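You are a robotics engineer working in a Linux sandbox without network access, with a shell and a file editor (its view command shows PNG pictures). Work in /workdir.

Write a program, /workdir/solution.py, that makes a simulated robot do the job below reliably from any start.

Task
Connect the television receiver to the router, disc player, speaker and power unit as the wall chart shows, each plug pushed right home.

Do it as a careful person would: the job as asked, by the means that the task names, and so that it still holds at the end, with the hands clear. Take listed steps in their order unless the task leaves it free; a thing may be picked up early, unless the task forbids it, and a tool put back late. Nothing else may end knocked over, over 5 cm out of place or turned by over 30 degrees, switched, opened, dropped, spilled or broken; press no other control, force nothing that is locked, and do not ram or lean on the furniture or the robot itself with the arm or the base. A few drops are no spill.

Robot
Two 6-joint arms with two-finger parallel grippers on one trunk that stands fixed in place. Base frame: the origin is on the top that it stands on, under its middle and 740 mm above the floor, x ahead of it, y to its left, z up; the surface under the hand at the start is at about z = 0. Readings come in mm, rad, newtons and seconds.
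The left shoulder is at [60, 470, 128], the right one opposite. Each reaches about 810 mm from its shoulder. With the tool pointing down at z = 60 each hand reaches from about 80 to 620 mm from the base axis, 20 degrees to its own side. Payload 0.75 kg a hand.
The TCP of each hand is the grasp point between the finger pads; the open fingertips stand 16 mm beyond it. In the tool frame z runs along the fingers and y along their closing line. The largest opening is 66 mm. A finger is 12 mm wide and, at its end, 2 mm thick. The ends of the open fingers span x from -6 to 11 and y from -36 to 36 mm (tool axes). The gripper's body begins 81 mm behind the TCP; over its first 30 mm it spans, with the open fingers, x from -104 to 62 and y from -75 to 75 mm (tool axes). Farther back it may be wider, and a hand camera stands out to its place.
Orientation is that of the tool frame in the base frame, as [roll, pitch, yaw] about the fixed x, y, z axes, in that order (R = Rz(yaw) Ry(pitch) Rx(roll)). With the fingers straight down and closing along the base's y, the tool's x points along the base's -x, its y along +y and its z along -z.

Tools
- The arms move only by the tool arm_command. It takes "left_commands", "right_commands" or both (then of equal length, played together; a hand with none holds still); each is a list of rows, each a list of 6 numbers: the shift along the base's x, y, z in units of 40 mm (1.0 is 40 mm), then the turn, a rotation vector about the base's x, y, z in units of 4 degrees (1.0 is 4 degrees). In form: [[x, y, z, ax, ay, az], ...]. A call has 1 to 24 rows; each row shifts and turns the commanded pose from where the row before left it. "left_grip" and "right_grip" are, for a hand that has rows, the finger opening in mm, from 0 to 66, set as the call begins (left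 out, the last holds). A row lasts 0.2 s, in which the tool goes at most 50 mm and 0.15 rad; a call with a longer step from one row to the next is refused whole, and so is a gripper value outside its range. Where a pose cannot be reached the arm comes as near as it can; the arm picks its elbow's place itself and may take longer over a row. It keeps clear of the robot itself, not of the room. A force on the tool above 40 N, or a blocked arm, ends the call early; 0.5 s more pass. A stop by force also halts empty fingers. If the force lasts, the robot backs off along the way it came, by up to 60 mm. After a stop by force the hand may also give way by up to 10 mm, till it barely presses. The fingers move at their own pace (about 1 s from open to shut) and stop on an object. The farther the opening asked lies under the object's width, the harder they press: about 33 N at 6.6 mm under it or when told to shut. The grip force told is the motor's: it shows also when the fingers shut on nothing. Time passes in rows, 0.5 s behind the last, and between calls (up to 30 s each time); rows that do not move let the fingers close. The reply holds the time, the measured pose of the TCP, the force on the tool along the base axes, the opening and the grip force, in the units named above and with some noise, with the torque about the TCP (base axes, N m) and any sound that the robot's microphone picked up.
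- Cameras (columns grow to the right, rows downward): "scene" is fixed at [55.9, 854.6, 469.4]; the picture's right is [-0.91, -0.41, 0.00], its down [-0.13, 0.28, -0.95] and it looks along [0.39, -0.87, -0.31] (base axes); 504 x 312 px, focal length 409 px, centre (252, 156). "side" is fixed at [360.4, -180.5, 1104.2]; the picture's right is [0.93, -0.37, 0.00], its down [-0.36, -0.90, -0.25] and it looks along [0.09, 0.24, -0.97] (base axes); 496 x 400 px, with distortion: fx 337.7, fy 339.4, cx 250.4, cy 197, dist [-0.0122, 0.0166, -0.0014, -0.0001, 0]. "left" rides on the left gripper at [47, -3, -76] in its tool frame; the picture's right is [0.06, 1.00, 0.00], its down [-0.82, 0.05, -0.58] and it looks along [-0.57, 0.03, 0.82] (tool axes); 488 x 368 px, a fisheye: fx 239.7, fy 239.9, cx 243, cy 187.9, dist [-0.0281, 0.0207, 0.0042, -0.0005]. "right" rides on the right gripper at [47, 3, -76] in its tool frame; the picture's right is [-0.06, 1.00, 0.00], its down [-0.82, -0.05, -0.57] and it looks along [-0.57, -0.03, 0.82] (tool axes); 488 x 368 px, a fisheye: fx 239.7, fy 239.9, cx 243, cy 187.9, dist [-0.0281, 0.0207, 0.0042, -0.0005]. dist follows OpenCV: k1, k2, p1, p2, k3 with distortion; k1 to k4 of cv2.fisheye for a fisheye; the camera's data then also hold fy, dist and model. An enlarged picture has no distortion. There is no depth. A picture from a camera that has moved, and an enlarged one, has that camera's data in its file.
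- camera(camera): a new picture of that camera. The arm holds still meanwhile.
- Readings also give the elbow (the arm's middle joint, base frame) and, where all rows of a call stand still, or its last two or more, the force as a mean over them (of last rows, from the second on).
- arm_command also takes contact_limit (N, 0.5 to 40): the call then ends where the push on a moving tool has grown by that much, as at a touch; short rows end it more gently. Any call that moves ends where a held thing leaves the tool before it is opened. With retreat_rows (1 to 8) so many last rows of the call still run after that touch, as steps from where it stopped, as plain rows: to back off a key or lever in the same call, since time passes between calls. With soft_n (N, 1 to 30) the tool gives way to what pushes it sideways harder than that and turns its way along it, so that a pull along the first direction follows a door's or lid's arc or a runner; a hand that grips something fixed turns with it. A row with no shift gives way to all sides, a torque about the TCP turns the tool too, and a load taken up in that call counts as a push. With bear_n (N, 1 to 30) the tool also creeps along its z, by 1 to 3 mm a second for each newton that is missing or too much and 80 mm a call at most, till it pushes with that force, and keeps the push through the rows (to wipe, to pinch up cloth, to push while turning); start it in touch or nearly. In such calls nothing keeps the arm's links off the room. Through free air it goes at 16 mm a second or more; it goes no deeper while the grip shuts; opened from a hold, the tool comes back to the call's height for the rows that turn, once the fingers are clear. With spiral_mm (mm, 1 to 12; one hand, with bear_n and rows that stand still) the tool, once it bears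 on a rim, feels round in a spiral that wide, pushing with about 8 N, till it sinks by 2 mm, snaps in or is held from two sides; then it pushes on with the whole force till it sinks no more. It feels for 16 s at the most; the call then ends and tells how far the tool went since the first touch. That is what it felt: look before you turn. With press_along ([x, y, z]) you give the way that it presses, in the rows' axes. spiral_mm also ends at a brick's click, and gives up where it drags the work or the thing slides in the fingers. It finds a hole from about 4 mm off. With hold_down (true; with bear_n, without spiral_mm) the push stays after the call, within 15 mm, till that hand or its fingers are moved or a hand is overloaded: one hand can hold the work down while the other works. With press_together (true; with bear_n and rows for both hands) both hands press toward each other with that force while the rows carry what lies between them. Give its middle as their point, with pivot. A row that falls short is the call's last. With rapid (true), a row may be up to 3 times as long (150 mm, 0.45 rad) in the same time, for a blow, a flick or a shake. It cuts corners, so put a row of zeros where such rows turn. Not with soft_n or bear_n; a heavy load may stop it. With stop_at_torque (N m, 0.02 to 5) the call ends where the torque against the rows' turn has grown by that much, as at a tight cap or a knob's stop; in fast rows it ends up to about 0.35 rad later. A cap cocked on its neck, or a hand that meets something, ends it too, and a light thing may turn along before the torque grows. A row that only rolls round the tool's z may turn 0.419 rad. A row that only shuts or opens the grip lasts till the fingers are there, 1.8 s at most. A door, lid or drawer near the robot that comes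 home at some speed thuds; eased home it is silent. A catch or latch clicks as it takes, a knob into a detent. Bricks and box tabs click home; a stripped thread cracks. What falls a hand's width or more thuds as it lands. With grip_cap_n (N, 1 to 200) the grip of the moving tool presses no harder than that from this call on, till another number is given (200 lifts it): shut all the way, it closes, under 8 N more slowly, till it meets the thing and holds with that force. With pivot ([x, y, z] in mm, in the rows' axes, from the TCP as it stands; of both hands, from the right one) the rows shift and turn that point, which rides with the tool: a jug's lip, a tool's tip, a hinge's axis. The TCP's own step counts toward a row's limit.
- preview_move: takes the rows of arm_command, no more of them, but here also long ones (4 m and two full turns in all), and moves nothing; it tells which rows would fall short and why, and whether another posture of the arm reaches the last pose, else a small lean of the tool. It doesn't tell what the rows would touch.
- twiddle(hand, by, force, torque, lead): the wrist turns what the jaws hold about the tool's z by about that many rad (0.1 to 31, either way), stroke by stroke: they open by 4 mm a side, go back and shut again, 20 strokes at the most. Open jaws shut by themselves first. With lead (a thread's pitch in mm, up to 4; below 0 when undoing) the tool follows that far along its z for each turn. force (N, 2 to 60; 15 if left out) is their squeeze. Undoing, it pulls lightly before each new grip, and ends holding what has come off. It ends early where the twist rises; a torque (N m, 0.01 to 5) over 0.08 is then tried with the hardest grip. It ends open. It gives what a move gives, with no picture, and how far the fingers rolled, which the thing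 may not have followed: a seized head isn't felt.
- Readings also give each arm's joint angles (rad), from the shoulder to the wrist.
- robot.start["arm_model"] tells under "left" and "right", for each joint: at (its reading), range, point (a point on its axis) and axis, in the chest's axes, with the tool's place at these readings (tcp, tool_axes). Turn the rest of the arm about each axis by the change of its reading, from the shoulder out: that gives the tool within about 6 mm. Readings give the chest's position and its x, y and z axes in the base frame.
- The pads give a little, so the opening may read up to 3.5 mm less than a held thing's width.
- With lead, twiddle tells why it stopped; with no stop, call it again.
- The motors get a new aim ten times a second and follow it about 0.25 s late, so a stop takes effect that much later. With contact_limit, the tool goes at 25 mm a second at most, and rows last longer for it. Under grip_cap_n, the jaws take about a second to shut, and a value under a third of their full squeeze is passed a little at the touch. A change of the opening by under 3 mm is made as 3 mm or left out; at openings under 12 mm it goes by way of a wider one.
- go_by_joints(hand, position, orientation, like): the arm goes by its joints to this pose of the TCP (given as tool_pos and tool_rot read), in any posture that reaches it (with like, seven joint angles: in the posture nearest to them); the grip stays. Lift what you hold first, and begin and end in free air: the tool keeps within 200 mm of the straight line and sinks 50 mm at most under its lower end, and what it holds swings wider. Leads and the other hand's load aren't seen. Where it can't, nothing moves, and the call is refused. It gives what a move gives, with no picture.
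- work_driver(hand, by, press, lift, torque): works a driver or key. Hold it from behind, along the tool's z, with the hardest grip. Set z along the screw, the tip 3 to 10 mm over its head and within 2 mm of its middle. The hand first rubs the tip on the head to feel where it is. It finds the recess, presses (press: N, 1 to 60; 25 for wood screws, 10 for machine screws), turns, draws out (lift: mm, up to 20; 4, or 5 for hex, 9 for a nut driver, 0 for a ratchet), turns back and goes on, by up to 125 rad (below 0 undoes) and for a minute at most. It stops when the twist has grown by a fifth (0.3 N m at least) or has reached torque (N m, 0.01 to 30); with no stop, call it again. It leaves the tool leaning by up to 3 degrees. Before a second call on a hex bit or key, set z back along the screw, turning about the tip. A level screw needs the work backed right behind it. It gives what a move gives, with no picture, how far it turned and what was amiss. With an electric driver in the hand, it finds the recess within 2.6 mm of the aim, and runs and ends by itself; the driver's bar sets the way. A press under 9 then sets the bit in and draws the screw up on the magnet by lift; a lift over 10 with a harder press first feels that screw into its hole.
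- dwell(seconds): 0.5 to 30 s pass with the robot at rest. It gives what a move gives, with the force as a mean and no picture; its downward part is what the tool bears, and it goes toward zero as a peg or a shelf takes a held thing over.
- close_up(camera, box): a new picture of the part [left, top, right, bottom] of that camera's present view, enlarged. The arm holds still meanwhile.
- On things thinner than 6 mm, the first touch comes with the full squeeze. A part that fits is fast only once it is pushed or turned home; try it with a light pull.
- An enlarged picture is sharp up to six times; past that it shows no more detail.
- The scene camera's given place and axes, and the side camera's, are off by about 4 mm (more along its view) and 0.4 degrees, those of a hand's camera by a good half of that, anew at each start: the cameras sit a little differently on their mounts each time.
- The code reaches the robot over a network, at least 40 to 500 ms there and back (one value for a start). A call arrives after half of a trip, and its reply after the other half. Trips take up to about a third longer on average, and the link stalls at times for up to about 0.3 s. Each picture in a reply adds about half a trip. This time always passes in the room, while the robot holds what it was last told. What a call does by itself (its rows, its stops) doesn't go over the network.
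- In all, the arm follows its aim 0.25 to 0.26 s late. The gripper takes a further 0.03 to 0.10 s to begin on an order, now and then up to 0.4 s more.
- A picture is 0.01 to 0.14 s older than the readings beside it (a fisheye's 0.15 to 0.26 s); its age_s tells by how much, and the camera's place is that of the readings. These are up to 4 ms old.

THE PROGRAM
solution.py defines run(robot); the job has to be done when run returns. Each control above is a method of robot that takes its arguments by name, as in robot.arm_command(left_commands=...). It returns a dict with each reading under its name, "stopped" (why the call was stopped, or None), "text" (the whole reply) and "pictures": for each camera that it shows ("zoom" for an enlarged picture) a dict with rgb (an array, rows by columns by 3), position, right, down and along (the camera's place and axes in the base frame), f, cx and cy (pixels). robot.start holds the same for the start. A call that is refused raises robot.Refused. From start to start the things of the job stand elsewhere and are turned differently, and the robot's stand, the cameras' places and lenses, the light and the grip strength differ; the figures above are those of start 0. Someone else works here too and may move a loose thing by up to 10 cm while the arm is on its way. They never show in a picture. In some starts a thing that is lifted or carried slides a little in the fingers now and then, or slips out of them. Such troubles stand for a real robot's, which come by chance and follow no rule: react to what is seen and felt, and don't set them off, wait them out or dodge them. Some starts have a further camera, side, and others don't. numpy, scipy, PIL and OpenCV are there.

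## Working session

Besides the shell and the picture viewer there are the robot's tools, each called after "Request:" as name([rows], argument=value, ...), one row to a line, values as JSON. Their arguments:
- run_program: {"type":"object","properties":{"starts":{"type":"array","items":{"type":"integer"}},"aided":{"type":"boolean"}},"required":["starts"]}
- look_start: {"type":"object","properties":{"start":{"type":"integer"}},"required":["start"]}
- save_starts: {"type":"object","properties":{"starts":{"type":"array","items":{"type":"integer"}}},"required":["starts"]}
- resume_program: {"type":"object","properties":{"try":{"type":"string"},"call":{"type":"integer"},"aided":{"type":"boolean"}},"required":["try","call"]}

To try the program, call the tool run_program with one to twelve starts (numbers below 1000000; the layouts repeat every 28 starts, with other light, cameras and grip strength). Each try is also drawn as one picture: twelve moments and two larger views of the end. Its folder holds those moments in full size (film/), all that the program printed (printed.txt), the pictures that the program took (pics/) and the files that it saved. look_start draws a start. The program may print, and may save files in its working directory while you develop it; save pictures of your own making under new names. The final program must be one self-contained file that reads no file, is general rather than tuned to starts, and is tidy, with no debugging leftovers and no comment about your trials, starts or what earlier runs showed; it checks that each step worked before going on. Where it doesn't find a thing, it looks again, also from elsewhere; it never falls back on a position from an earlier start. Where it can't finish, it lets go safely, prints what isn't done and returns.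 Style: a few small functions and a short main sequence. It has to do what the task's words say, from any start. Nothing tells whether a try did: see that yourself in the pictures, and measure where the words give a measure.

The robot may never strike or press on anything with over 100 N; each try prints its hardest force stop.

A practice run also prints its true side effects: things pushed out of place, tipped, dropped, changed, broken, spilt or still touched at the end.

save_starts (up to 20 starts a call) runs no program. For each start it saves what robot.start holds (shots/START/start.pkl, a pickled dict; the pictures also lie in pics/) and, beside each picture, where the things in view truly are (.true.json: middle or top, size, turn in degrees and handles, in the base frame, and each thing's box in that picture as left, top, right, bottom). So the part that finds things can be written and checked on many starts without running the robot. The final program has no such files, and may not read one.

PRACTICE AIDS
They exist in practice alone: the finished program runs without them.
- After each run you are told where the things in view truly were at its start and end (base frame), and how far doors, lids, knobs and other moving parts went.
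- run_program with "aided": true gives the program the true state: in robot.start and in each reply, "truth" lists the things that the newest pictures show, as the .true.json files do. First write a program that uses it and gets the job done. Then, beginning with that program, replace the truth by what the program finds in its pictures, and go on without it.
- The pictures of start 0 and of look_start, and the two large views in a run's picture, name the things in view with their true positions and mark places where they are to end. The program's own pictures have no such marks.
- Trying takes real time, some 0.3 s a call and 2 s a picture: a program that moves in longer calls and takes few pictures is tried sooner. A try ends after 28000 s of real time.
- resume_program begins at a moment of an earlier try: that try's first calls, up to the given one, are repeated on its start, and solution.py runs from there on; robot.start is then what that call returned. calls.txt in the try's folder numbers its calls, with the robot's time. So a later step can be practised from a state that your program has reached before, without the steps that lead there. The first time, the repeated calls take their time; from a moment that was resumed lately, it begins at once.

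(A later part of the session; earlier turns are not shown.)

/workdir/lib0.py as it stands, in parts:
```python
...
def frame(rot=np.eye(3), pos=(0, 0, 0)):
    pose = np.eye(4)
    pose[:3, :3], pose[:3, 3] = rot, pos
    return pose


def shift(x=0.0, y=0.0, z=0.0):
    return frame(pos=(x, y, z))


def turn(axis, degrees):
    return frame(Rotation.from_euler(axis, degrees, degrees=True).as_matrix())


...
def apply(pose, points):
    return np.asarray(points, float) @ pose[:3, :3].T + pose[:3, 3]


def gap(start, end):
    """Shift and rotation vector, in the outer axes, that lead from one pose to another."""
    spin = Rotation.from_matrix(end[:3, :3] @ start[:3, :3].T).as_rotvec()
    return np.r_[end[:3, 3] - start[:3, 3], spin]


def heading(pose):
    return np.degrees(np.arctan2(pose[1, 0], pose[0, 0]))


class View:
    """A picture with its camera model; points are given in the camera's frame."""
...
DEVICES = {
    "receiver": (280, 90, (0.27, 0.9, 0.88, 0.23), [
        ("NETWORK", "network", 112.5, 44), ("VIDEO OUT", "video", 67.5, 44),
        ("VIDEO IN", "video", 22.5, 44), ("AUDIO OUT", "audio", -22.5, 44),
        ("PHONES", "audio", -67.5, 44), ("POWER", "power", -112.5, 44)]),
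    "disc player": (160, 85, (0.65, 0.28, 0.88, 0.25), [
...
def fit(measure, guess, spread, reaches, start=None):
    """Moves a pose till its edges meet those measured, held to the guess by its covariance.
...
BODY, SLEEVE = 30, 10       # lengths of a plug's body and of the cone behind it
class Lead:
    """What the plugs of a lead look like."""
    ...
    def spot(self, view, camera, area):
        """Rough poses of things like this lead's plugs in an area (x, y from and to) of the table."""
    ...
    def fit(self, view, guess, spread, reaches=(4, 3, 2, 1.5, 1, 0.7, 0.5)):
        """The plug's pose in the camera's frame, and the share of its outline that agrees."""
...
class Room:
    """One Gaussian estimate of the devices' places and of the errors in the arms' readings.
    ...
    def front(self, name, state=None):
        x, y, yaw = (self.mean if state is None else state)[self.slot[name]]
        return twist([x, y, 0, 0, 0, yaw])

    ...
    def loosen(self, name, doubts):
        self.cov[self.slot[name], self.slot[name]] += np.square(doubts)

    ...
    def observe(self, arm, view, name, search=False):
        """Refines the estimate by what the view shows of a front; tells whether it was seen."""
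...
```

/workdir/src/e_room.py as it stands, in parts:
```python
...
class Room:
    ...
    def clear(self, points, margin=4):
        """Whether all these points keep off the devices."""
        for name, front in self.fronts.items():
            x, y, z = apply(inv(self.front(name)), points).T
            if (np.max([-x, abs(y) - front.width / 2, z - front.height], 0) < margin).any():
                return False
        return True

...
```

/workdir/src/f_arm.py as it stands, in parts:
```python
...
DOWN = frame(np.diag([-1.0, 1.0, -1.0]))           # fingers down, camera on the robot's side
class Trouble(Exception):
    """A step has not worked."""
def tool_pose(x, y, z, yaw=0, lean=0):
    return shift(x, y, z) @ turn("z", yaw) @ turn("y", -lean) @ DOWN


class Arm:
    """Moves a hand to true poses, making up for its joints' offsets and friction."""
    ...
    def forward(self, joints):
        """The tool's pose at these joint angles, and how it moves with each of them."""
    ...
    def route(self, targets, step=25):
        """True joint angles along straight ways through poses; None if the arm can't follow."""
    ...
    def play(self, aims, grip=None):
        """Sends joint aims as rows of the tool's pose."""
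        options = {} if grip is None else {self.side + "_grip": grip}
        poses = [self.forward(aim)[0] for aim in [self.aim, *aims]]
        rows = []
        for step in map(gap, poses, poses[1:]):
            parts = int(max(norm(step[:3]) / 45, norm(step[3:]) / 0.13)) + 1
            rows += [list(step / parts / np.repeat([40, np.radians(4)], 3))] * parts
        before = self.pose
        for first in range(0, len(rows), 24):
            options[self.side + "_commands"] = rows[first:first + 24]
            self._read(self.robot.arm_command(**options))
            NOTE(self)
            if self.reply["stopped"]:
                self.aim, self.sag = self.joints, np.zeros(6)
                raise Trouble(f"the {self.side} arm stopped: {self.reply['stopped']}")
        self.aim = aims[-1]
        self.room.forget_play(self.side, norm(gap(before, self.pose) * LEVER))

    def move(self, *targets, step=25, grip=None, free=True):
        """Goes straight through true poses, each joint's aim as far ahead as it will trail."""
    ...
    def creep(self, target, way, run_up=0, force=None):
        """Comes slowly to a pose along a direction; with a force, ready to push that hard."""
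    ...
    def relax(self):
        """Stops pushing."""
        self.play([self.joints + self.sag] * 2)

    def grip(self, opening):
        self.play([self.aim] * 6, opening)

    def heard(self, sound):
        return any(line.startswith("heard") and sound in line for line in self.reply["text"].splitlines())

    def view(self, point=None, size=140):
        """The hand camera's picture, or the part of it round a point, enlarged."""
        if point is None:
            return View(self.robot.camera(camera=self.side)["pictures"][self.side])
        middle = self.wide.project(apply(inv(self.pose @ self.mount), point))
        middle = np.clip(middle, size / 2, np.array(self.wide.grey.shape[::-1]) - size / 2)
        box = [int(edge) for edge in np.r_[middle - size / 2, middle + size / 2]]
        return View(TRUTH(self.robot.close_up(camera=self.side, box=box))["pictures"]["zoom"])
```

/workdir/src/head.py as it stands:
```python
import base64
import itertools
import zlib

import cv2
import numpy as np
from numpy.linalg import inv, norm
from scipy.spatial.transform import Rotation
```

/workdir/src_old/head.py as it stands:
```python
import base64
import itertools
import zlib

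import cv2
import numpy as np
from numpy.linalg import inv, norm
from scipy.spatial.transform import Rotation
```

```bash
cd /workdir; python - <<'E'
p='src/f_arm.py'; s=open(p).read()
s=s.replace("            NOTE(self)\n","").replace("View(TRUTH(self.robot.close_up(camera=self.side, box=box))[","View(self.robot.close_up(camera=self.side, box=box)[")
open(p,'w').write(s)
E
cat > src/g_look.py <<'E'

# ---------------------------------------------------------------- looking

def park(arm):
    """Takes a hand up and aside, out of the other's way."""
    rest = tool_pose(270, 330 * arm.outward, 250)
    if norm(gap(arm.pose, rest)[:3]) > 30:
        arm.move(*raised(arm), rest)


def raised(arm):
    """A pose above the leads and back from the devices, unless the hand is up already."""
    rise = 130 - arm.pose[2, 3]
    return [shift(-20, 0, rise) @ arm.pose] if rise > 0 else []


def make_way(arms, arm):
    for other in arms:
        if other is not arm:
            park(other)


def find_devices(arms):
    """Looks at the devices from several sides, which also shows the errors of the arms."""
    for arm, pair in zip(arms, (["disc player", "router"], ["speaker", "power unit"])):
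        make_way(arms, arm)
        room, out, seen = arm.room, arm.outward, set()
        looks = [(["receiver"], (-190, 30, 200, 0, 42)), (pair, (-170, 50, 170, 0, 38)),
                 (["receiver"], (-130, 150, 140, -25, 25)), (pair, (-120, -10, 130, 22, 30)),
                 (["receiver"], (-170, 90, 160, 0, 45)), (pair, (-150, 110, 150, -10, 25))]
        for count, (names, (x, y, z, yaw, lean)) in enumerate(looks):
            if count >= 4 and seen.issuperset(names):
                continue
            arm.move(shift(*room.front(names[0])[:3, 3]) @ tool_pose(x, out * y, z, out * yaw, lean))
            view = arm.view(apply(arm.pose, [0, 0, 46]), 260)
            seen.update(name for name in names if room.observe(arm, view, name, search=True))
        if len(seen) < 3:
            raise Trouble(f"not found: {', '.join({'receiver', *pair} - seen)}")


def see_device(arm, socket, search=False):
    """Corrects the place of a socket's device by a new picture; it may have been moved."""
    room, name = arm.room, socket[0]
    view = arm.view(apply(room.socket(*socket), [0, 0, -4]), 220)
    if not room.observe(arm, view, name, search):
        room.loosen(name, [15, 15, 0.08])
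        if not room.observe(arm, view, name, search=True):
            raise Trouble(f"the {name} isn't seen")


def see_plug(arm, lead, guess, doubts, size):
    """The pose of a plug that is near a guess, or None."""
    view = arm.view(apply(guess, [-BODY / 2, 0, 0]), size)
    camera = arm.room.camera(arm, view)
    pose, share = lead.fit(view, inv(camera) @ guess, np.diag(doubts) ** 2)
    DEBUG(f"   plug share {share:.2f}", SHOW(inv(guess) @ camera @ pose), TRUE(lead, camera @ pose)); LOG("plug", lead.name, view, pose, inv(camera) @ guess)
    return camera @ pose if share > 0.4 else None


def see_held(arm, lead, held):
    """The pose of the held plug in the tool's frame; it may have slid since it was last seen."""
    view = arm.view(apply(arm.pose @ held, [-BODY / 2, 0, 0]), 150)
    camera = inv(arm.pose) @ arm.room.camera(arm, view)
    guess = inv(camera) @ held
    pose, share = lead.fit(view, guess, np.diag([1.5, 1.5, 1, 0.02, 0.02, 0.02]) ** 2)
    for x, z, pitch in itertools.product((0, -6, 6), (0, -5, 5), (0, -14, 14)):
        if share < 0.45:
            slid = guess @ shift(x - BODY / 2, 0, z) @ turn("y", pitch) @ shift(BODY / 2)
            other, rate = lead.fit(view, slid, np.diag([4, 0.5, 4, 0.02, 0.15, 0.02]) ** 2)
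            if rate > share + 0.05:
                pose, share = other, rate
    DEBUG(f"   held share {share:.2f}", SHOW(inv(guess) @ pose), TRUE(lead, arm.pose @ camera @ pose)); LOG("held", lead.name, view, pose, guess)
    if share < 0.3:
        raise Trouble(f"the {lead.name} plug isn't seen in the hand")
    return camera @ pose


def find_plugs(arms, lead, sockets, done):
    """The poses of a lead's loose plugs, from left to right."""
    room = arms[0].room
    x, y = room.front("receiver")[:2, 3]
    area = (110, round(x), round(y) - 520, round(room.front("router")[1, 3]) + 70)
    middle = np.mean([room.socket(*socket)[1, 3] for socket in sockets]) - y
    stations = [(back, side, yaw) for back, sides, yaw in (
        (170, (240, 80, -80, -240), 0), (220, (320, 160, 10, -160, -320), 20))
        for side in sorted(sides, key=lambda side: abs(side - middle))]
    found = []
    for back, side, yaw in stations:
        arm = arms[0 if y + side > 0 else 1]
        make_way(arms, arm)
        arm.move(*raised(arm), tool_pose(x - back, y + side, 250, -yaw * arm.outward))
        arm.grip(66)
        view = arm.view()
        camera = room.camera(arm, view)
        eye = camera[:3, 3]
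        seated = [apply(room.socket(*socket), [-BODY / 2, 0, 0]) for socket in done]
        known = [eye + (point - eye) * (eye[2] - 6) / (eye[2] - point[2]) for point in seated]
        for rough in lead.spot(view, camera, area):
            places = known + [apply(plug, [-BODY / 2, 0, 0]) for plug in found]
            if all(norm(apply(rough, [-BODY / 2, 0, 0]) - place) > 28 for place in places):
                plug = see_plug(arm, lead, rough, [4, 4, 1, 0.03, 0.03, 0.12], 80)
                found += [] if plug is None else [plug]
        if len(found) + len(done) >= len(sockets):
            break
    if not found:
        raise Trouble(f"no loose {lead.name} plug is seen")
    return sorted(found[:len(sockets) - len(done)], key=lambda plug: -plug[1, 3])


def seating(arm, lead, socket):
    """How far (mm) a plug stands out of a socket, seen from above; None if there is none in it."""
    see_device(arm, socket, search=True)
    mouth = arm.room.socket(*socket)
    plug = see_plug(arm, lead, mouth, [4, 0.05, 0.05, 0.03, 0.05, 0.03], 150)
    return None if plug is None else -(inv(mouth) @ plug)[0, 3]
E
cat > src/h_job.py <<'E'

# ---------------------------------------------------------------- planning

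TIPS = np.array([(x, y, 16) for x in (-6, 6) for y in (-18, 18)], float)
GRIPPER = np.vstack([       # points on the fingers and the gripper's body, in the tool's frame
    *(TIPS * [1 + 4 * part, 1 + 2.3 * part, 1] - [0, 0, 97 * part] for part in np.linspace(0, 1, 8)),
    list(itertools.product(np.linspace(-104, 62, 20), np.linspace(-75, 75, 7), (-81, -111)))])


def grasp_pose(lead, plug, lean, flip=0):
    """The tool's pose round a plug's body, with the fingertips just above its underside."""
    sin, cos = np.sin(np.radians(lean)), np.cos(np.radians(lean))
    return (shift(*apply(plug, [-BODY / 2, 0, 0])) @ turn("z", heading(plug) + flip)
            @ tool_pose(-1.5 - 10 * sin, 0, 16 * cos + 6 * abs(sin) + 1.2 - lead.height / 2, 0, lean))


def way_out(room, tool, held):
    """Tool poses that take a gripped plug out of a socket or off the table, clear of the devices."""
    plug = tool @ held
    free = plug @ shift(-30) if plug[2, 3] > 30 else shift(z=45) @ plug
    limit = min(room.front(name)[0, 3] for name in DEVICES) - 55
    high = shift(min(0, limit - free[0, 3]), 0, 80 - free[2, 3]) @ free
    return [free @ inv(held), high @ inv(held)]


def at_socket(room, lead, socket, held, depth, rise=0):
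    """The tool's pose that puts the held plug's tip at a depth in a socket."""
    return room.socket(*socket) @ shift(depth - lead.tip, 0, rise) @ inv(held)


def on_table(lead, held, place):
    """The tool's pose that lays the held plug down at a place (x, y), pointing at the devices."""
    plug = turn("y", -(gap(np.eye(4), DOWN @ held)[4] * 0))
    tool = shift(*place) @ inv(held)
    lowest = apply(tool, np.vstack([TIPS, apply(held, np.vstack(lead.parts))]))[:, 2].min()
    return shift(z=2.5 - lowest) @ tool


def workable(arm, poses, bend=6):
    """Whether the arm can go through these poses, off the devices and with its wrist bent."""
    path = arm.route(poses, 35)
    return (path is not None and path[:, 4].min() > np.radians(bend) and path[:, 2].max() < 2.8
            and (path > arm.limits[:, 0] + 0.1).all() and (path < arm.limits[:, 1] - 0.1).all()
            and all(arm.room.clear(apply(arm.forward(joints)[0], GRIPPER)) for joints in path))


def nearest_first(arms, y):
    return sorted(arms, key=lambda arm: -y * arm.outward)


def pairings(room, plugs, sockets):
    """Which plug goes to which socket, so that the lead stays untwisted; short ways first."""
    sockets = sorted(sockets, key=lambda socket: -room.socket(*socket)[1, 3])
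    pairs = zip(plugs, sockets) if len(plugs) == len(sockets) else itertools.product(plugs, sockets)
    return sorted(pairs, key=lambda pair: norm(gap(pair[0], room.socket(*pair[1]))[:2]))


def plan_insertion(arms, lead, pairs):
    """An arm, plug, socket and lean with which a plug can be taken and pushed home, or None."""
    room = arms[0].room
    for bend, (plug, socket) in itertools.product((12, 6), pairs):
        for arm, lean in itertools.product(nearest_first(arms, room.socket(*socket)[1, 3]),
                                           (40, 34, 27, 20, 45)):
            tool = grasp_pose(lead, plug, lean)
            held = inv(tool) @ plug
            if workable(arm, [shift(z=110) @ tool, tool, *way_out(room, tool, held),
                              at_socket(room, lead, socket, held, -50, 40),
                              at_socket(room, lead, socket, held, -22),
                              at_socket(room, lead, socket, held, lead.tip)], bend):
                return arm, plug, socket, lean
    return None


def spare_place(room, socket):
    """A place on the table from which a plug is easily brought to its socket."""
    x, y = room.socket(*socket)[:2, 3]
    return min(x - 100, 360), np.clip(y, -200, 200)


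def plan_relay(arms, lead, pairs):
    """An arm, plug, socket, lean and flip with which a plug can be laid in a better place."""
    room = arms[0].room
    for plug, socket in pairs:
        for arm, lean, flip in itertools.product(nearest_first(arms, plug[1, 3]),
                                                 (15, 0, 30, -15, 45), (0, 180)):
            tool = grasp_pose(lead, plug, lean, flip)
            held = inv(tool) @ plug
            laid = on_table(lead, held, spare_place(room, socket))
            if workable(arm, [shift(z=110) @ tool, tool, *way_out(room, tool, held),
                              shift(z=50) @ laid, laid]):
                return arm, plug, socket, lean, flip
    raise Trouble(f"no way to grip the {lead.name} plug")


# ---------------------------------------------------------------- handling a plug

def pick(arm, lead, plug, lean, flip=0):
    """Grips a plug and lifts it; gives its pose in the tool's frame."""
    tool = grasp_pose(lead, plug, lean, flip)
    arm.move(*raised(arm), shift(z=110) @ tool, grip=lead.width + 16)
    arm.move(shift(z=35) @ tool @ shift(z=-12), step=15)
    plug = see_plug(arm, lead, plug, [4, 4, 1.5, 0.03, 0.05, 0.07], 140)
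    if plug is None:
        raise Trouble(f"the {lead.name} plug isn't where it was seen")
    tool = grasp_pose(lead, plug, lean, flip)
    for _ in range(3):
        arm.move(shift(z=14) @ tool, step=10)
        if norm(gap(arm.pose, shift(z=14) @ tool)[:3]) < 2:
            break
    arm.move(tool, step=4, free=False)
    held = inv(arm.pose) @ plug
    held[1, 3] = 0
    DEBUG("  down", SHOW(inv(tool) @ arm.pose), arm.reply[arm.side + "_ft_force"])
    arm.grip(0)
    DEBUG("  gripped", arm.opening)
    if not -3.6 < arm.opening - lead.width < 0.5:
        raise Trouble(f"the fingers haven't got the {lead.name} plug alone")
    for pose in way_out(arm.room, arm.pose, held):
        arm.move(pose, step=12)
    return held


def tip_error(arm, lead, socket, held):
    """Where the held plug's tip is in the socket's frame."""
    return apply(inv(arm.room.socket(*socket)) @ arm.pose @ held, [lead.tip, 0, 0])


def line_up(arm, lead, socket, held):
    """Brings the plug's tip right before the socket; gives the plug's pose in the tool's frame."""
    def before(distance, rise=0):
        return at_socket(arm.room, lead, socket, held, -distance, rise)

    arm.move(before(50, 40), step=18)
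    see_device(arm, socket, search=True)
    held = see_held(arm, lead, held)
    if not workable(arm, [before(22), before(-lead.tip)], 4):
        raise Trouble(f"the {lead.name} plug sits badly in the fingers")
    way = arm.room.socket(*socket)[:3, 0]
    arm.move(before(22), step=10)
    arm.creep(before(12), way, run_up=5)
    held = see_held(arm, lead, held)
    see_device(arm, socket)
    for count in range(6):
        arm.creep(before(3), way, run_up=5)
        DEBUG("  creep", tip_error(arm, lead, socket, held).round(1))
        if count and norm(tip_error(arm, lead, socket, held)[1:]) < 0.6:
            break
    return held


def push(arm, lead, socket, held):
    """Pushes in short steps, harder where the plug resists; tells whether it snapped home."""
    way = arm.room.socket(*socket)[:3, 0]
    force, depth = 0, tip_error(arm, lead, socket, held)[0]
    while force <= (30 if depth > 2 else 9) and depth < lead.tip + 55:
        arm.creep(at_socket(arm.room, lead, socket, held, depth + 2.5), way, force=force)
        gain = tip_error(arm, lead, socket, held)[0] - depth
        DEBUG("  push", force, tip_error(arm, lead, socket, held).round(1), arm.reply[arm.side + "_ft_force"])
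        depth += gain
        if arm.heard("snap"):
            break
        force = force + 3 if gain < 1.2 else max(force - 2, 0) if gain > 3.5 else force
    snapped = arm.heard("snap")
    arm.relax()
    if depth > lead.tip + 2.5:
        give_way(arm.room, socket[0], depth - lead.tip)
    return snapped


def give_way(room, name, distance):
    """Notes that a device has slid back under a push."""
    room.mean[room.slot[name][:2]] += distance * room.front(name)[:2, 0]
    room.loosen(name, [3, 3, 0.06])


def let_go(arm, lead):
    arm.grip(lead.width + 12)
    arm.move(shift(-15, 0, 50) @ arm.pose, step=10)


def lay_down(arm, lead, socket, held):
    laid = on_table(lead, held, spare_place(arm.room, socket))
    arm.move(shift(z=50) @ laid, step=18)
    arm.move(shift(z=12) @ laid, step=10)
    arm.move(laid, step=4, free=False)
    let_go(arm, lead)


def insert(arm, lead, socket, held):
    """Pushes the held plug home and lets go of it; tells whether it is seen to be home."""
    for _ in range(3):
        held = line_up(arm, lead, socket, held)
        if push(arm, lead, socket, held):
            let_go(arm, lead)
            standing = seating(arm, lead, socket)
            DEBUG("  seated", standing)
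            return standing is not None and standing < 3
        arm.move(arm.pose @ held @ shift(-25) @ inv(held), step=6)
    raise Trouble(f"the {lead.name} plug doesn't go into the {socket[0]}")


def place_plug(arms, lead, sockets, done):
    """Takes one loose plug of a lead to its socket, or else to a place nearer to it."""
    plugs = find_plugs(arms, lead, sockets, done)
    pairs = pairings(arms[0].room, plugs, [socket for socket in sockets if socket not in done])
    direct = plan_insertion(arms, lead, pairs)
    arm, plug, socket, *grasp = direct or plan_relay(arms, lead, pairs)
    DEBUG("PLAN", lead.name, socket, arm.side, grasp, plug[:2, 3].round(), round(heading(plug)))
    make_way(arms, arm)
    held = None
    try:
        held = pick(arm, lead, plug, *grasp)
        if not direct:
            lay_down(arm, lead, socket, see_held(arm, lead, held))
        elif insert(arm, lead, socket, held):
            done.append(socket)
    except Trouble:
        if held is not None and lead.width - 4 < arm.opening < lead.width + 1:
            arm.move(shift(-20, 0, 20) @ arm.pose, step=10)
            lay_down(arm, lead, socket, held)
        else:
            let_go(arm, lead)
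        raise


# ---------------------------------------------------------------- the job

WIRING = {      # as the wall chart has it
    "network": [("receiver", "NETWORK"), ("router", "NETWORK")],
    "video": [("receiver", "VIDEO IN"), ("disc player", "VIDEO OUT")],
    "audio": [("receiver", "AUDIO OUT"), ("speaker", "AUDIO IN")],
    "power": [("receiver", "POWER"), ("power unit", "POWER")],
}


def connect(arms, lead, done):
    """Works on a lead till both of its plugs are home, or it has been tried often enough."""
    sockets = WIRING[lead.name]
    for _ in range(8):
        if len(done) < len(sockets):
            try:
                place_plug(arms, lead, sockets, done)
            except Trouble as trouble:
                print("trying again:", trouble)


def run(robot):
    room = Room()
    arms = [Arm(robot, side, room) for side in ("left", "right")]
    done = {name: [] for name in WIRING}
    find_devices(arms)
    for name in WIRING:
        connect(arms, Lead(name), done[name])
    for arm in arms:
        park(arm)
    for name, sockets in WIRING.items():
        for device, label in sockets:
            if (device, label) not in done[name]:
                print(f"not done: the {name} plug isn't home in {label} of the {device}")
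E
sed -i '/plug = turn("y", -(gap(np.eye(4), DOWN @ held)\[4\] \* 0))/d' src/h_job.py
cat > dbg.py <<'E'


import pickle, time
np.set_printoptions(suppress=True, linewidth=200, precision=2)
STATE = {'truth': None, 'log': [], 'lines': [], 'calls': 0, 'things': {}}
def DEBUG(*a):
    line = ' '.join(map(str, a)); STATE['lines'].append(f"{STATE['calls']:4d} {line}")
    if not line.startswith(' '): print0(line)
print0 = print
def print(*a): DEBUG(*a)
def SHOW(T): return np.round(gap(np.eye(4), T) * [1, 1, 1, 57.3, 57.3, 57.3], 1)
def LOG(tag, name, view, *more):
    lens = dict(view.lens); lens['rgb'] = cv2.imencode('.jpg', lens['rgb'], [1, 96])[1]
    STATE['log'].append((tag, name, lens, STATE['calls'], *more))
def TRUE(lead, pose):
    ts = [t for t in STATE['truth'] or [] if t['name'] == lead.name + ' plug']
    if not ts: return ''
    c = apply(pose, [lead.tip / 2 - 20, 0, 0])
    t = min(ts, key=lambda t: norm(np.array(t['centre']) - c))
    return f"| true-est {np.round(np.array(t['centre']) - c, 1)} yaw {(t['yaw'] + 90 - heading(pose) + 180) % 360 - 180:.0f} tilt {t['tilt']} vs {np.degrees(np.arccos(pose[2, 0])):.0f} at {t['centre']} {t.get('foot_top_z')}"
class Proxy:
    def __init__(self, robot): self.robot = robot; self.start = robot.start
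    def __getattr__(self, name):
        f = getattr(self.robot, name)
        if not callable(f) or isinstance(f, type): return f
        def call(**k):
            r = f(**k); STATE['calls'] += 1
            t = r.get('truth')
            if t is not None: STATE['truth'] = t['things'] if isinstance(t, dict) else t
            for l in r['text'].split('\n'):
                if l.startswith('heard') and 'snap' not in l or 'short' in l or 'stopped' in l: DEBUG('!', l[:200])
            return r
        return call
run0 = run
def run(robot):
    t = time.process_time()
    try: run0(Proxy(robot))
    finally:
        print0('calls', STATE['calls'], 'cpu', round(time.process_time() - t))
        pickle.dump(STATE['log'], open('log.pkl', 'wb')); open('trace.txt', 'w').write('\n'.join(STATE['lines']) + '\n')
E
cat > build.sh <<'E'
cat src/head.py src/[a-y]_*.py dbg.py > lib0.py; cp lib0.py solution.py; python -c "import solution"
E
sh build.sh
```

```text
(no output)
```

Request:
run_program(starts=[1], aided=true)

```text
start 1: the program ran to its end; ended at 1287 s after 706 calls; force stops 0; side effects: none; picture: runs/017_start1/film.png
truly, at the start (base frame, mm): network lead middle [256.0, 151.0, 3.0]; network plug middle [374.0, 199.0, 7.0], turned -92.0 degrees; network plug middle [370.0, 95.0, 7.0], turned -92.0 degrees; video lead middle [230.0, 287.0, 3.0]; video plug middle [336.0, 355.0, 6.0], turned -82.0 degrees; video plug middle [351.0, 252.0, 6.0], turned -82.0 degrees; audio lead middle [315.0, -164.0, 3.0]; audio plug middle [441.0, -186.0, 6.0], turned -124.0 degrees; audio plug middle [383.0, -272.0, 6.0], turned -124.0 degrees; power lead middle [316.0, -16.0, 3.0]; power plug middle [432.0, 33.0, 7.0], turned -92.0 degrees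; power plug middle [429.0, -72.0, 7.0], turned -92.0 degrees; speaker middle [574.0, -192.0, 85.0], turned -90.0 degrees; disc player middle [574.0, 238.0, 43.0], turned -90.0 degrees; router middle [574.0, 362.0, 80.0], turned -90.0 degrees; receiver middle [574.0, 5.0, 45.0], turned -90.0 degrees
truly, at the end (base frame, mm): network lead middle [243.0, 164.0, 3.0]; network plug middle [366.0, 196.0, 7.0], turned -93.0 degrees; network plug middle [352.0, 119.0, 7.0], turned -88.0 degrees; video lead middle [446.0, 95.0, 32.0]; video plug middle [483.0, 196.0, 45.0], turned -87.0 degrees; video plug middle [471.0, 42.0, 43.0], turned -93.0 degrees; audio lead middle [280.0, -139.0, 3.0]; audio plug middle [411.0, -174.0, 6.0], turned -119.0 degrees; audio plug middle [357.0, -196.0, 6.0], turned -93.0 degrees; power lead middle [245.0, -77.0, 5.0]; power plug middle [345.0, -124.0, 8.0], turned -114.0 degrees; power plug middle [351.0, -94.0, 7.0], turned -89.0 degrees; copper-ended battery middle [295.0, 475.0, 13.0], turned -90.0 degrees; copper-ended battery middle [340.0, 475.0, 13.0], turned -90.0 degrees; battery rest middle [355.0, 475.0, 9.0], turned -90.0 degrees; battery lid middle [405.0, 475.0, 18.0], turned -90.0 degrees
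n row 4 (left hand): the arm was blocked; the commanded pose is now the measured one
! heard: pop
trying again: the left arm stopped: stopped in row 4 (left hand): the arm was blocked; the commanded pose is now the measured one
PLAN video ('receiver', 'VIDEO IN') left [40] [382.  16.] -16
trying again: the fingers haven't got the video plug alone
PLAN video ('receiver', 'VIDEO IN') left [40] [379.  14.] -16
trying again: the fingers haven't got the video plug alone
PLAN video ('receiver', 'VIDEO IN') left [40] [375.  10.] -18
PLAN audio ('speaker', 'AUDIO IN') right [40] [ 388. -279.] -34
trying again: the speaker isn't seen
PLAN audio ('speaker', 'AUDIO IN') right [40] [ 370. -200.] -7
trying again: the speaker isn't seen
PLAN audio ('speaker', 'AUDIO IN') right [40] [ 366. -197.] -5
trying again: the speaker isn't seen
PLAN audio ('speaker', 'AUDIO IN') right [40] [ 367. -197.] -6
trying again: the speaker isn't seen
PLAN audio ('speaker', 'AUDIO IN') right [40] [ 365. -193.] -2
trying again: the speaker isn't seen
PLAN audio ('speaker', 'AUDIO IN') right [40] [ 364. -194.] -3
trying again: the speaker isn't seen
PLAN audio ('speaker', 'AUDIO IN') right [40] [ 364. -192.] -1
trying again: the speaker isn't seen
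PLAN audio ('speaker', 'AUDIO IN') right [40] [ 366. -197.] -4
trying again: the speaker isn't seen
PLAN power ('receiver', 'POWER') right [40] [441.  22.] -2
trying again: the receiver isn't seen
PLAN power ('receiver', 'POWER') right [40] [428. -71.] 1
trying again: the receiver isn't seen
PLAN power ('receiver', 'POWER') right [40] [364. -94.] 2
trying again: the receiver isn't seen
PLAN power ('receiver', 'POWER') right [40] [364. -96.] 0
trying again: the receiver isn't seen
PLAN power ('receiver', 'POWER') right [40] [362. -97.] -1
trying again: the receiver isn't seen
PLAN power ('receiver', 'POWER') right [40] [363. -95.] 0
trying again: the receiver isn't seen
PLAN power ('receiver', 'POWER') right [40] [363. -94.] 1
trying again: the receiver isn't seen
PLAN power ('receiver', 'POWER') right [40] [364. -95.] 0
trying again: the receiver isn't seen
not done: the network plug isn't home in NETWORK of the receiver
not done: the network plug isn't home in NETWORK of the router
not done: the audio plug isn't home in AUDIO OUT of the receiver
not done: the audio plug isn't home in AUDIO IN of the speaker
not done: the power plug isn't home in POWER of the receiver
not done: the power plug isn't home in POWER of the power unit
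calls 706 cpu 90
```

```bash
cd /workdir; cut -c1-170 runs/017*/trace.txt | head -75
```

```text
   3    obs left receiver score 0.70 support 1569 surprise 2.3 [ 9.3 39.2 -7.1  0.5  2.2 -2. ]
   5    obs left disc player score 0.87 support 1263 surprise 1.0 [ 1.5  3.3  1.7 -0.3 -0.  -1.5]
   5    obs left router score 0.88 support 643 surprise 0.2 [ 2.  -1.2  0.1  0.   0.1 -0.4]
   7    obs left receiver score 0.55 support 1179 surprise 4.3 [-1.9  2.9  1.4 -0.3 -0.2  0.3]
   9    obs left disc player score 0.83 support 1158 surprise 1.7 [ 0.3  0.8 -0.7  0.   0.2 -0.1]
   9    obs left router score 0.81 support 620 surprise 0.8 [ 0.1 -0.1 -0.   0.   0.1 -0.2]
  12    obs right receiver score 0.67 support 1570 surprise 0.7 [-3.2  6.2  2.4 -0.7 -0.5  2.1]
  14    obs right speaker score 0.74 support 430 surprise 0.8 [ 2.6  2.3  2.3  0.1 -0.2  0.5]
  14    obs right power unit score 0.84 support 480 surprise 8.0 [-44.2   3.2   0.6   0.1  -0.1  -0.3]
  16    obs right receiver score 0.40 support 893 surprise 1.3 [ 1.3  1.3 -0.5  0.   0.1  0.1]
  18    obs right speaker score 0.76 support 388 surprise 0.5 [-0.6 -0.4 -0.3 -0.1 -0.1 -0.1]
  18    obs right power unit score 0.69 support 414 surprise 0.7 [-0.1  0.1  0.1  0.1 -0.2 -0.1]
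  22    spot network 1.0 [366.  99.] 0
  22    spot network 1.0 [369. 201.] 0
  23    plug share 0.83 [ 0.5 -3.3 -1.3 -0.1  0.7 -2.5] | true-est [ 2.  -1.3  1.7] yaw 0 tilt 90 vs 91 at [370.0, 95.0, 7.0] [0.0, 13.0]
  24    plug share 0.81 [ 1.5 -1.6 -1.3  0.6 -0.1 -2.2] | true-est [ 2.  -1.   1.8] yaw 0 tilt 90 vs 90 at [374.0, 199.0, 7.0] [0.0, 13.0]
  24 PLAN network ('receiver', 'NETWORK') left [40] [381.  96.] -2
  27    plug share 0.73 [-1.7 -2.5 -0.2  0.1 -1.1  0.1] | true-est [3.8 1.2 2.1] yaw 0 tilt 90 vs 90 at [370.0, 95.0, 7.0] [0.0, 13.0]
  29   down [-1.   0.3 -0.1 -0.  -0.5 -0.3] [-2.6, 0.5, 6.8]
  30   gripped 13.0
  34    obs left receiver score 0.24 support 484 surprise -1.0 [-0.7 -0.4 -0.5 -0.   0.2 -0.1]
  34    obs left receiver score 0.24 support 483 surprise -1.0 [-0.7 -0.5 -0.5 -0.   0.2 -0.2]
  40 trying again: the receiver isn't seen
  43    spot network 1.0 [344. 118.] 0
  43    spot network 1.0 [372. 200.] 0
  44    plug share 0.84 [ 2.3  0.3 -1.5 -0.   0.   1.6] | true-est [ 2.2 -1.9  2. ] yaw 0 tilt 90 vs 90 at [350.0, 116.0, 7.0] [0.0, 13.0]
  45    plug share 0.83 [-1.4 -0.1 -1.2  0.5 -0.1 -1.3] | true-est [ 1.9 -1.2  1.8] yaw 0 tilt 90 vs 90 at [374.0, 199.0, 7.0] [0.0, 13.0]
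  45 PLAN network ('receiver', 'NETWORK') left [40] [361. 118.] 2
  48    plug share 0.73 [-1.5 -2.4  0.2 -0.  -0.6 -0.2] | true-est [3.6 0.4 2. ] yaw 1 tilt 90 vs 89 at [350.0, 116.0, 7.0] [0.0, 13.0]
  50   down [-0.1 -1.5 -0.7  0.3 -0.4 -0.1] [-1.7, -0.7, 6.2]
  51   gripped 13.0
  55    obs left receiver score 0.23 support 466 surprise -1.0 [-0.6 -0.5 -0.6 -0.   0.1 -0.2]
  55    obs left receiver score 0.23 support 466 surprise -1.0 [-0.6 -0.5 -0.6 -0.   0.1 -0.2]
  61 trying again: the receiver isn't seen
  64    spot network 1.0 [346. 117.] 0
  64    spot network 1.0 [370. 201.] 0
  65    plug share 0.84 [ 0.7  1.6 -1.4 -0.1  0.3  2.3] | true-est [ 1.8 -1.   1.8] yaw -0 tilt 90 vs 90 at [350.0, 117.0, 7.0] [0.0, 13.0]
  66    plug share 0.82 [ 0.9 -1.3 -1.1  0.5 -0.3 -1. ] | true-est [ 1.6 -0.9  1.7] yaw -0 tilt 90 vs 90 at [374.0, 199.0, 7.0] [0.0, 13.0]
  66 PLAN network ('receiver', 'NETWORK') left [40] [362. 119.] 2
  69    plug share 0.72 [-1.9 -2.1 -0.1  0.1 -0.8 -0.1] | true-est [3.6 1.2 2.1] yaw -0 tilt 90 vs 90 at [350.0, 117.0, 7.0] [0.0, 13.0]
  72   down [ 0.1 -1.5 -0.8  0.3 -0.1 -0.3] [0.0, -0.9, 4.7]
  73   gripped 13.0
  77    obs left receiver score 0.22 support 447 surprise -1.0 [-0.6 -0.5 -0.5 -0.   0.1 -0.2]
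  77    obs left receiver score 0.22 support 447 surprise -1.0 [-0.6 -0.5 -0.5 -0.   0.1 -0.2]
  83 trying again: the receiver isn't seen
  86    spot network 1.0 [348. 118.] 0
  86    spot network 1.0 [371. 201.] 0
  87    plug share 0.84 [-1.2  1.6 -1.5 -0.1  0.1  3. ] | true-est [ 2.7 -0.9  2. ] yaw -0 tilt 90 vs 90 at [351.0, 118.0, 7.0] [0.0, 13.0]
  88    plug share 0.82 [-0.1 -1.2 -1.1  0.5  0.  -1.1] | true-est [ 1.6 -1.1  1.6] yaw 0 tilt 90 vs 90 at [374.0, 199.0, 7.0] [0.0, 13.0]
  88 PLAN network ('receiver', 'NETWORK') left [40] [362. 120.] 3
  91    plug share 0.73 [-1.7 -2.2  0.   0.1 -0.7 -0.2] | true-est [4.3 1.3 2.1] yaw 0 tilt 90 vs 89 at [351.0, 118.0, 7.0] [0.0, 13.0]
  93   down [-1.2  0.2  0.2 -0.1 -0.4  0. ] [-2.4, 0.0, 6.4]
  94   gripped 13.0
  98    obs left receiver score 0.24 support 487 surprise -1.0 [-0.9 -0.3 -0.5 -0.   0.1 -0.2]
  98    obs left receiver score 0.24 support 487 surprise -1.0 [-0.9 -0.3 -0.5 -0.   0.1 -0.2]
 104 trying again: the receiver isn't seen
 107    spot network 1.0 [347. 117.] 0
 107    spot network 1.0 [372. 200.] 0
 108    plug share 0.84 [ 0.5  2.3 -1.6 -0.1  0.   2.9] | true-est [ 2.  -1.7  2.1] yaw 0 tilt 90 vs 90 at [351.0, 117.0, 7.0] [0.0, 13.0]
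 109    plug share 0.82 [-1.2 -0.1 -1.1  0.5 -0.2 -1.1] | true-est [ 2.7 -1.1  1.6] yaw 0 tilt 90 vs 90 at [375.0, 199.0, 7.0] [0.0, 13.0]
 109 PLAN network ('receiver', 'NETWORK') left [40] [362. 119.] 3
 112    plug share 0.73 [-1.8 -2.1  0.1  0.  -0.5 -0.2] | true-est [3.7 0.5 2.1] yaw 0 tilt 90 vs 90 at [351.0, 117.0, 7.0] [0.0, 13.0]
 114   down [-0.7 -0.7 -0.2 -0.1  0.  -0.2] [-1.2, -1.1, 4.1]
 115   gripped 13.0
 119    obs left receiver score 0.21 support 432 surprise -1.0 [-0.3 -0.3 -0.5 -0.1  0.1 -0.1]
 119    obs left receiver score 0.21 support 432 surprise -1.0 [-0.3 -0.3 -0.5 -0.1  0.1 -0.1]
 125 trying again: the receiver isn't seen
 128    spot network 1.0 [348. 119.] 0
 128    spot network 1.0 [369. 201.] 0
 129    plug share 0.84 [ 0.9  1.3 -1.5  0.  -0.1  2.5] | true-est [ 1.6 -1.7  2. ] yaw -1 tilt 90 vs 90 at [352.0, 118.0, 7.0] [0.0, 13.0]
 130    plug share 0.83 [ 1.8 -1.2 -1.1  0.6  0.  -1.2] | true-est [ 2.7 -1.1  1.6] yaw 0 tilt 90 vs 90 at [375.0, 199.0, 7.0] [0.0, 13.0]
 130 PLAN network ('receiver', 'NETWORK') left [40] [364. 120.] 3
 133    plug share 0.73 [-1.7 -2.1 -0.1 -0.1 -0.5 -0.2] | true-est [3.2 0.5 2.2] yaw -0 tilt 90 vs 89 at [352.0, 118.0, 7.0] [0.0, 13.0]
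 135   down [-1.   0.8 -0.7  0.4 -0.2 -0.1] [-1.5, -0.7, 4.5]
 136   gripped 13.0
```

```bash
cd /workdir; awk '/PLAN video/{f=1} /PLAN audio/{f=0} f' runs/017*/trace.txt | grep -v "spot" | cut -c1-165 | head -110
```

```text
 195 PLAN video ('disc player', 'VIDEO OUT') left [40] [349. 358.] 8
 198    plug share 0.74 [-0.2 -1.2 -1.2  2.3  0.4 -0.6] | true-est [2.5 0.5 2.1] yaw 0 tilt 90 vs 91 at [336.0, 355.0, 6.0] [0.0, 12.0]
 200   down [-0.7  1.2 -0.5 -0.1  0.3 -0.1] [-4.1, 2.1, 8.6]
 201   gripped 18.7
 205    obs left disc player score 0.57 support 877 surprise 3.1 [-1.2 -0.5 -0.9 -0.1  0.1 -0. ]
 206    held share 0.68 [ 0.  -0.5 -0.5  0.1  0.6  0.5] | true-est [2.3 0.7 0.6] yaw 0 tilt 90 vs 91 at [427.0, 200.0, 75.0] [69.0, 81.0]
 209    held share 0.68 [ 0.2  0.  -0.2  0.   0.1 -0.1] | true-est [2.2 0.6 2.1] yaw 0 tilt 91 vs 90 at [461.0, 198.0, 45.0] [38.0, 51.0]
 210    obs left disc player score 1.00 support 653 surprise 2.7 [-0.1 -0.1 -0.6 -0.   0.1 -0.1]
 211   creep [-2.   0.5 -0.8]
 212   creep [-3.8  0.4 -0.3]
 213   push 0 [-1.4 -0.9  0.1] [-5.2, 4.6, 1.4]
 214   push 0 [ 1.  -0.8 -0.5] [-5.6, 5.2, 1.1]
 215   push 0 [ 1.2 -1.  -0.7] [-10.3, 8.2, 3.5]
 216   push 3 [ 2.7 -0.7 -0.7] [-8.7, 4.2, 2.4]
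 217   push 3 [ 3.1 -0.4 -0.5] [-14.7, 7.5, 4.3]
 218   push 6 [ 4.6 -0.3 -0.7] [-14.3, 5.4, 1.2]
 219   push 6 [ 5.1 -0.2 -0.8] [-15.5, 6.6, 2.8]
 220   push 9 [ 6.2 -0.6 -0.5] [-18.0, 6.0, 4.3]
 221   push 12 [10.1 -0.5 -0.7] [-14.3, 3.7, 1.3]
 225    obs left disc player score 0.66 support 1022 surprise 9.4 [ 0.7 -0.7  0.1 -0.1  0.1  0.3]
 226    plug share 0.75 [-0.2  0.  -0.  -0.7 -0.1  0.3] | true-est [ 3.7 -0.4  1. ] yaw -0 tilt 91 vs 90 at [484.0, 197.0, 45.0] [38.0, 51.0]
 226   seated 0.18575641344796168
 230    plug share 0.12 [-1.2  0.7 -0.1  0.2 -0.4  0.8] | true-est [-1.2 -4.9  0.2] yaw -7 tilt 90 vs 90 at [393.0, 218.0, 6.0] [0.0, 12.0]
 234    plug share 0.74 [-0.9  2.5 -1.3  0.8 -0.4  3.9] | true-est [ 2.6 -1.2  1.4] yaw 0 tilt 90 vs 90 at [393.0, 218.0, 6.0] [0.0, 12.0]
 234 PLAN video ('receiver', 'VIDEO IN') left [40] [405. 223.] 14
 237    plug share 0.69 [ 0.8 -1.  -1.3 -0.7  0.1 -0.1] | true-est [ 1.5 -0.5  2.7] yaw 0 tilt 90 vs 90 at [393.0, 218.0, 6.0] [0.0, 12.0]
 239   down [-6.4 -0.2 -1.6  0.3 -0.6 -0.9] [1.0, -1.3, 9.5]
 240   gripped 18.7
 244    obs left receiver score 0.36 support 835 surprise 0.2 [ 0.  -0.3  0.2 -0.1 -0.  -0.1]
 245    held share 0.43 [ 9.7 -1.  -1.4  1.8  0.2  0.1] | true-est [ 6.  -0.  -0.7] yaw -1 tilt 92 vs 91 at [437.0, 25.0, 77.0] [71.0, 84.0]
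 248    held share 0.63 [ 2.  -0.3 -0.9 -0.4 -1.2 -1.2] | true-est [3.9 0.5 1.1] yaw 1 tilt 92 vs 89 at [463.0, 27.0, 42.0] [35.0, 49.0]
 249    obs left receiver score 1.00 support 306 surprise 0.8 [-0.3  0.  -0.2 -0.1  0.1 -0. ]
 250   creep [-4.8  1.3  0.2]
 251   creep [-3.  -0.5  0.2]
 252   push 0 [-1.  -0.4 -0.2] [-4.8, 7.5, 0.2]
 253   push 0 [ 0.4 -0.8 -0.2] [-6.9, 9.3, 0.9]
 254   push 0 [ 0.5 -0.9 -0.3] [-9.3, 11.2, 2.3]
 255   push 3 [ 0.5 -1.  -0.6] [-8.0, 2.8, 3.8]
 256   push 6 [ 0.6 -0.9 -0.8] [-12.9, 6.0, 2.9]
 257   push 9 [ 3.3  0.1 -1. ] [-13.7, 5.7, 1.2]
 258   push 9 [ 3.8  0.1 -0.8] [-15.5, 8.3, 1.4]
 259   push 12 [ 4.8  0.2 -1.1] [-19.1, 8.3, 2.3]
 260   push 15 [ 7.1 -0.2 -1.2] [-20.4, 3.8, 4.1]
 261   push 15 [ 7.3 -0.1 -1.2] [-27.8, 13.1, 3.4]
 262   push 18 [ 7.5 -0.1 -1.2] [-27.2, 6.2, 5.1]
 263 ! stopped in row 4 (left hand): the arm was blocked; the commanded pose is now the measured one
 265 ! heard: pop
 269 trying again: the left arm stopped: stopped in row 4 (left hand): the arm was blocked; the commanded pose is now the measured one
 273    plug share 0.75 [-1.3  2.6 -0.6  5.2  1.   4.1] | true-est [ 3.2 -0.   2.3] yaw 1 tilt 90 vs 91 at [370.0, 20.0, 8.0] [0.0, 16.0]
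 273 PLAN video ('receiver', 'VIDEO IN') left [40] [382.  16.] -16
 276    plug share 0.75 [-0.2  0.3 -0.9 -5.1  3.4  0.2] | true-est [3.3 0.7 1.3] yaw 0 tilt 86 vs 94 at [370.0, 21.0, 7.0] [-1.0, 14.0]
 278   down [-2.5  0.4 -0.6 -0.  -0.3 -0.4] [-1.7, 2.6, 2.5]
 279   gripped 21.6
 281 trying again: the fingers haven't got the video plug alone
 285    plug share 0.68 [ 0.2  2.8 -1.3 -0.4  0.7  3.8] | true-est [ 3.7 -0.7  1.2] yaw 0 tilt 89 vs 91 at [368.0, 18.0, 6.0] [0.0, 13.0]
 285 PLAN video ('receiver', 'VIDEO IN') left [40] [379.  14.] -16
 288    plug share 0.74 [ 0.  -1.5 -0.2  0.3  2.8 -0.6] | true-est [4.  0.6 1.6] yaw -0 tilt 87 vs 94 at [368.0, 18.0, 7.0] [0.0, 13.0]
 290   down [-1.1  2.5 -1.2 -0.2 -0.   0. ] [-1.8, 0.9, 9.0]
 291   gripped 21.2
 293 trying again: the fingers haven't got the video plug alone
 297    plug share 0.64 [-1.7  1.8 -1.2 -0.4 -0.1  1.9] | true-est [ 3.6 -1.   1.3] yaw 0 tilt 89 vs 90 at [364.0, 14.0, 6.0] [0.0, 12.0]
 297 PLAN video ('receiver', 'VIDEO IN') left [40] [375.  10.] -18
 300    plug share 0.73 [ 0.6 -1.3 -0.1  0.2  3.4 -0.6] | true-est [3.4 1.3 1.5] yaw 1 tilt 87 vs 93 at [364.0, 15.0, 7.0] [0.0, 13.0]
 304   down [-1.8 -1.6 -4.3  0.7 -0.2  0.1] [-0.8, -1.1, 4.0]
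 305   gripped 19.1
 309    obs left receiver score 0.19 support 186 surprise -1.0 [ 1.8  7.6 -5.9  0.8  0.4  0.8]
 309    obs left receiver score 0.40 support 863 surprise 2.8 [-14.1  12.9   0.3  -0.1   0.1  -3.5]
 310    held share 0.50 [-1.4 -1.3  0.8 -2.  -0.1 -1.2] | true-est [3.2 0.5 1.6] yaw 0 tilt 92 vs 89 at [424.0, 29.0, 89.0] [82.0, 96.0]
 313    held share 0.52 [-0.7  0.6 -0.6 -0.1  0.1  0.1] | true-est [4.  0.1 1.5] yaw -0 tilt 91 vs 91 at [448.0, 43.0, 43.0] [37.0, 49.0]
 314    obs left receiver score 1.00 support 362 surprise 2.2 [-0.2 -0.  -0.7 -0.1  0.1  0. ]
 315   creep [-2.6 -0.6 -1.4]
 316   creep [-3.6  0.5 -0.1]
 317   push 0 [-0.8 -0.5  0. ] [-4.4, 5.5, 1.0]
 318   push 0 [ 0.7 -0.8 -0.8] [-5.4, 8.3, 1.0]
 319   push 0 [ 1.  -1.  -0.7] [-7.6, 9.3, 1.3]
 320   push 3 [ 1.  -0.9 -0.9] [-13.4, 12.2, 3.4]
 321   push 6 [ 1.1 -0.8 -1. ] [-16.1, 11.6, 3.5]
 322   push 9 [ 3.8  0.3 -0.9] [-12.7, 5.3, 1.4]
 323   push 9 [ 4.8  0.2 -0.8] [-16.8, 11.3, 0.8]
 324   push 12 [ 8.2  0.4 -0.9] [-14.6, 6.0, -2.0]
 325   push 12 [ 9.7  0.5 -0.9] [-20.2, 11.5, 2.4]
 329    obs left receiver score 0.49 support 1069 surprise 1.8 [ 0.5  0.1  0.7 -0.1  0.   0. ]
 330    plug share 0.74 [-0.1  0.1  0.   0.1  0.6 -0. ] | true-est [4.1 0.4 0.8] yaw 1 tilt 91 vs 91 at [471.0, 42.0, 45.0] [39.0, 51.0]
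 330   seated 0.09384208273803551
 335    plug share 0.77 [-3.   1.3  0.  -0.1 -0.4  5.8] | true-est [ 5.7 -0.6  0.1] yaw 0 tilt 90 vs 90 at [383.0, -272.0, 6.0] [0.0, 12.0]
 336    plug share 0.63 [-2.5 -0.9  0.3  0.1 -0.5 -4.4] | true-est [ 5.4 -0.3 -0.2] yaw 0 tilt 90 vs 89 at [441.0, -186.0, 6.0] [0.0, 13.0]
```

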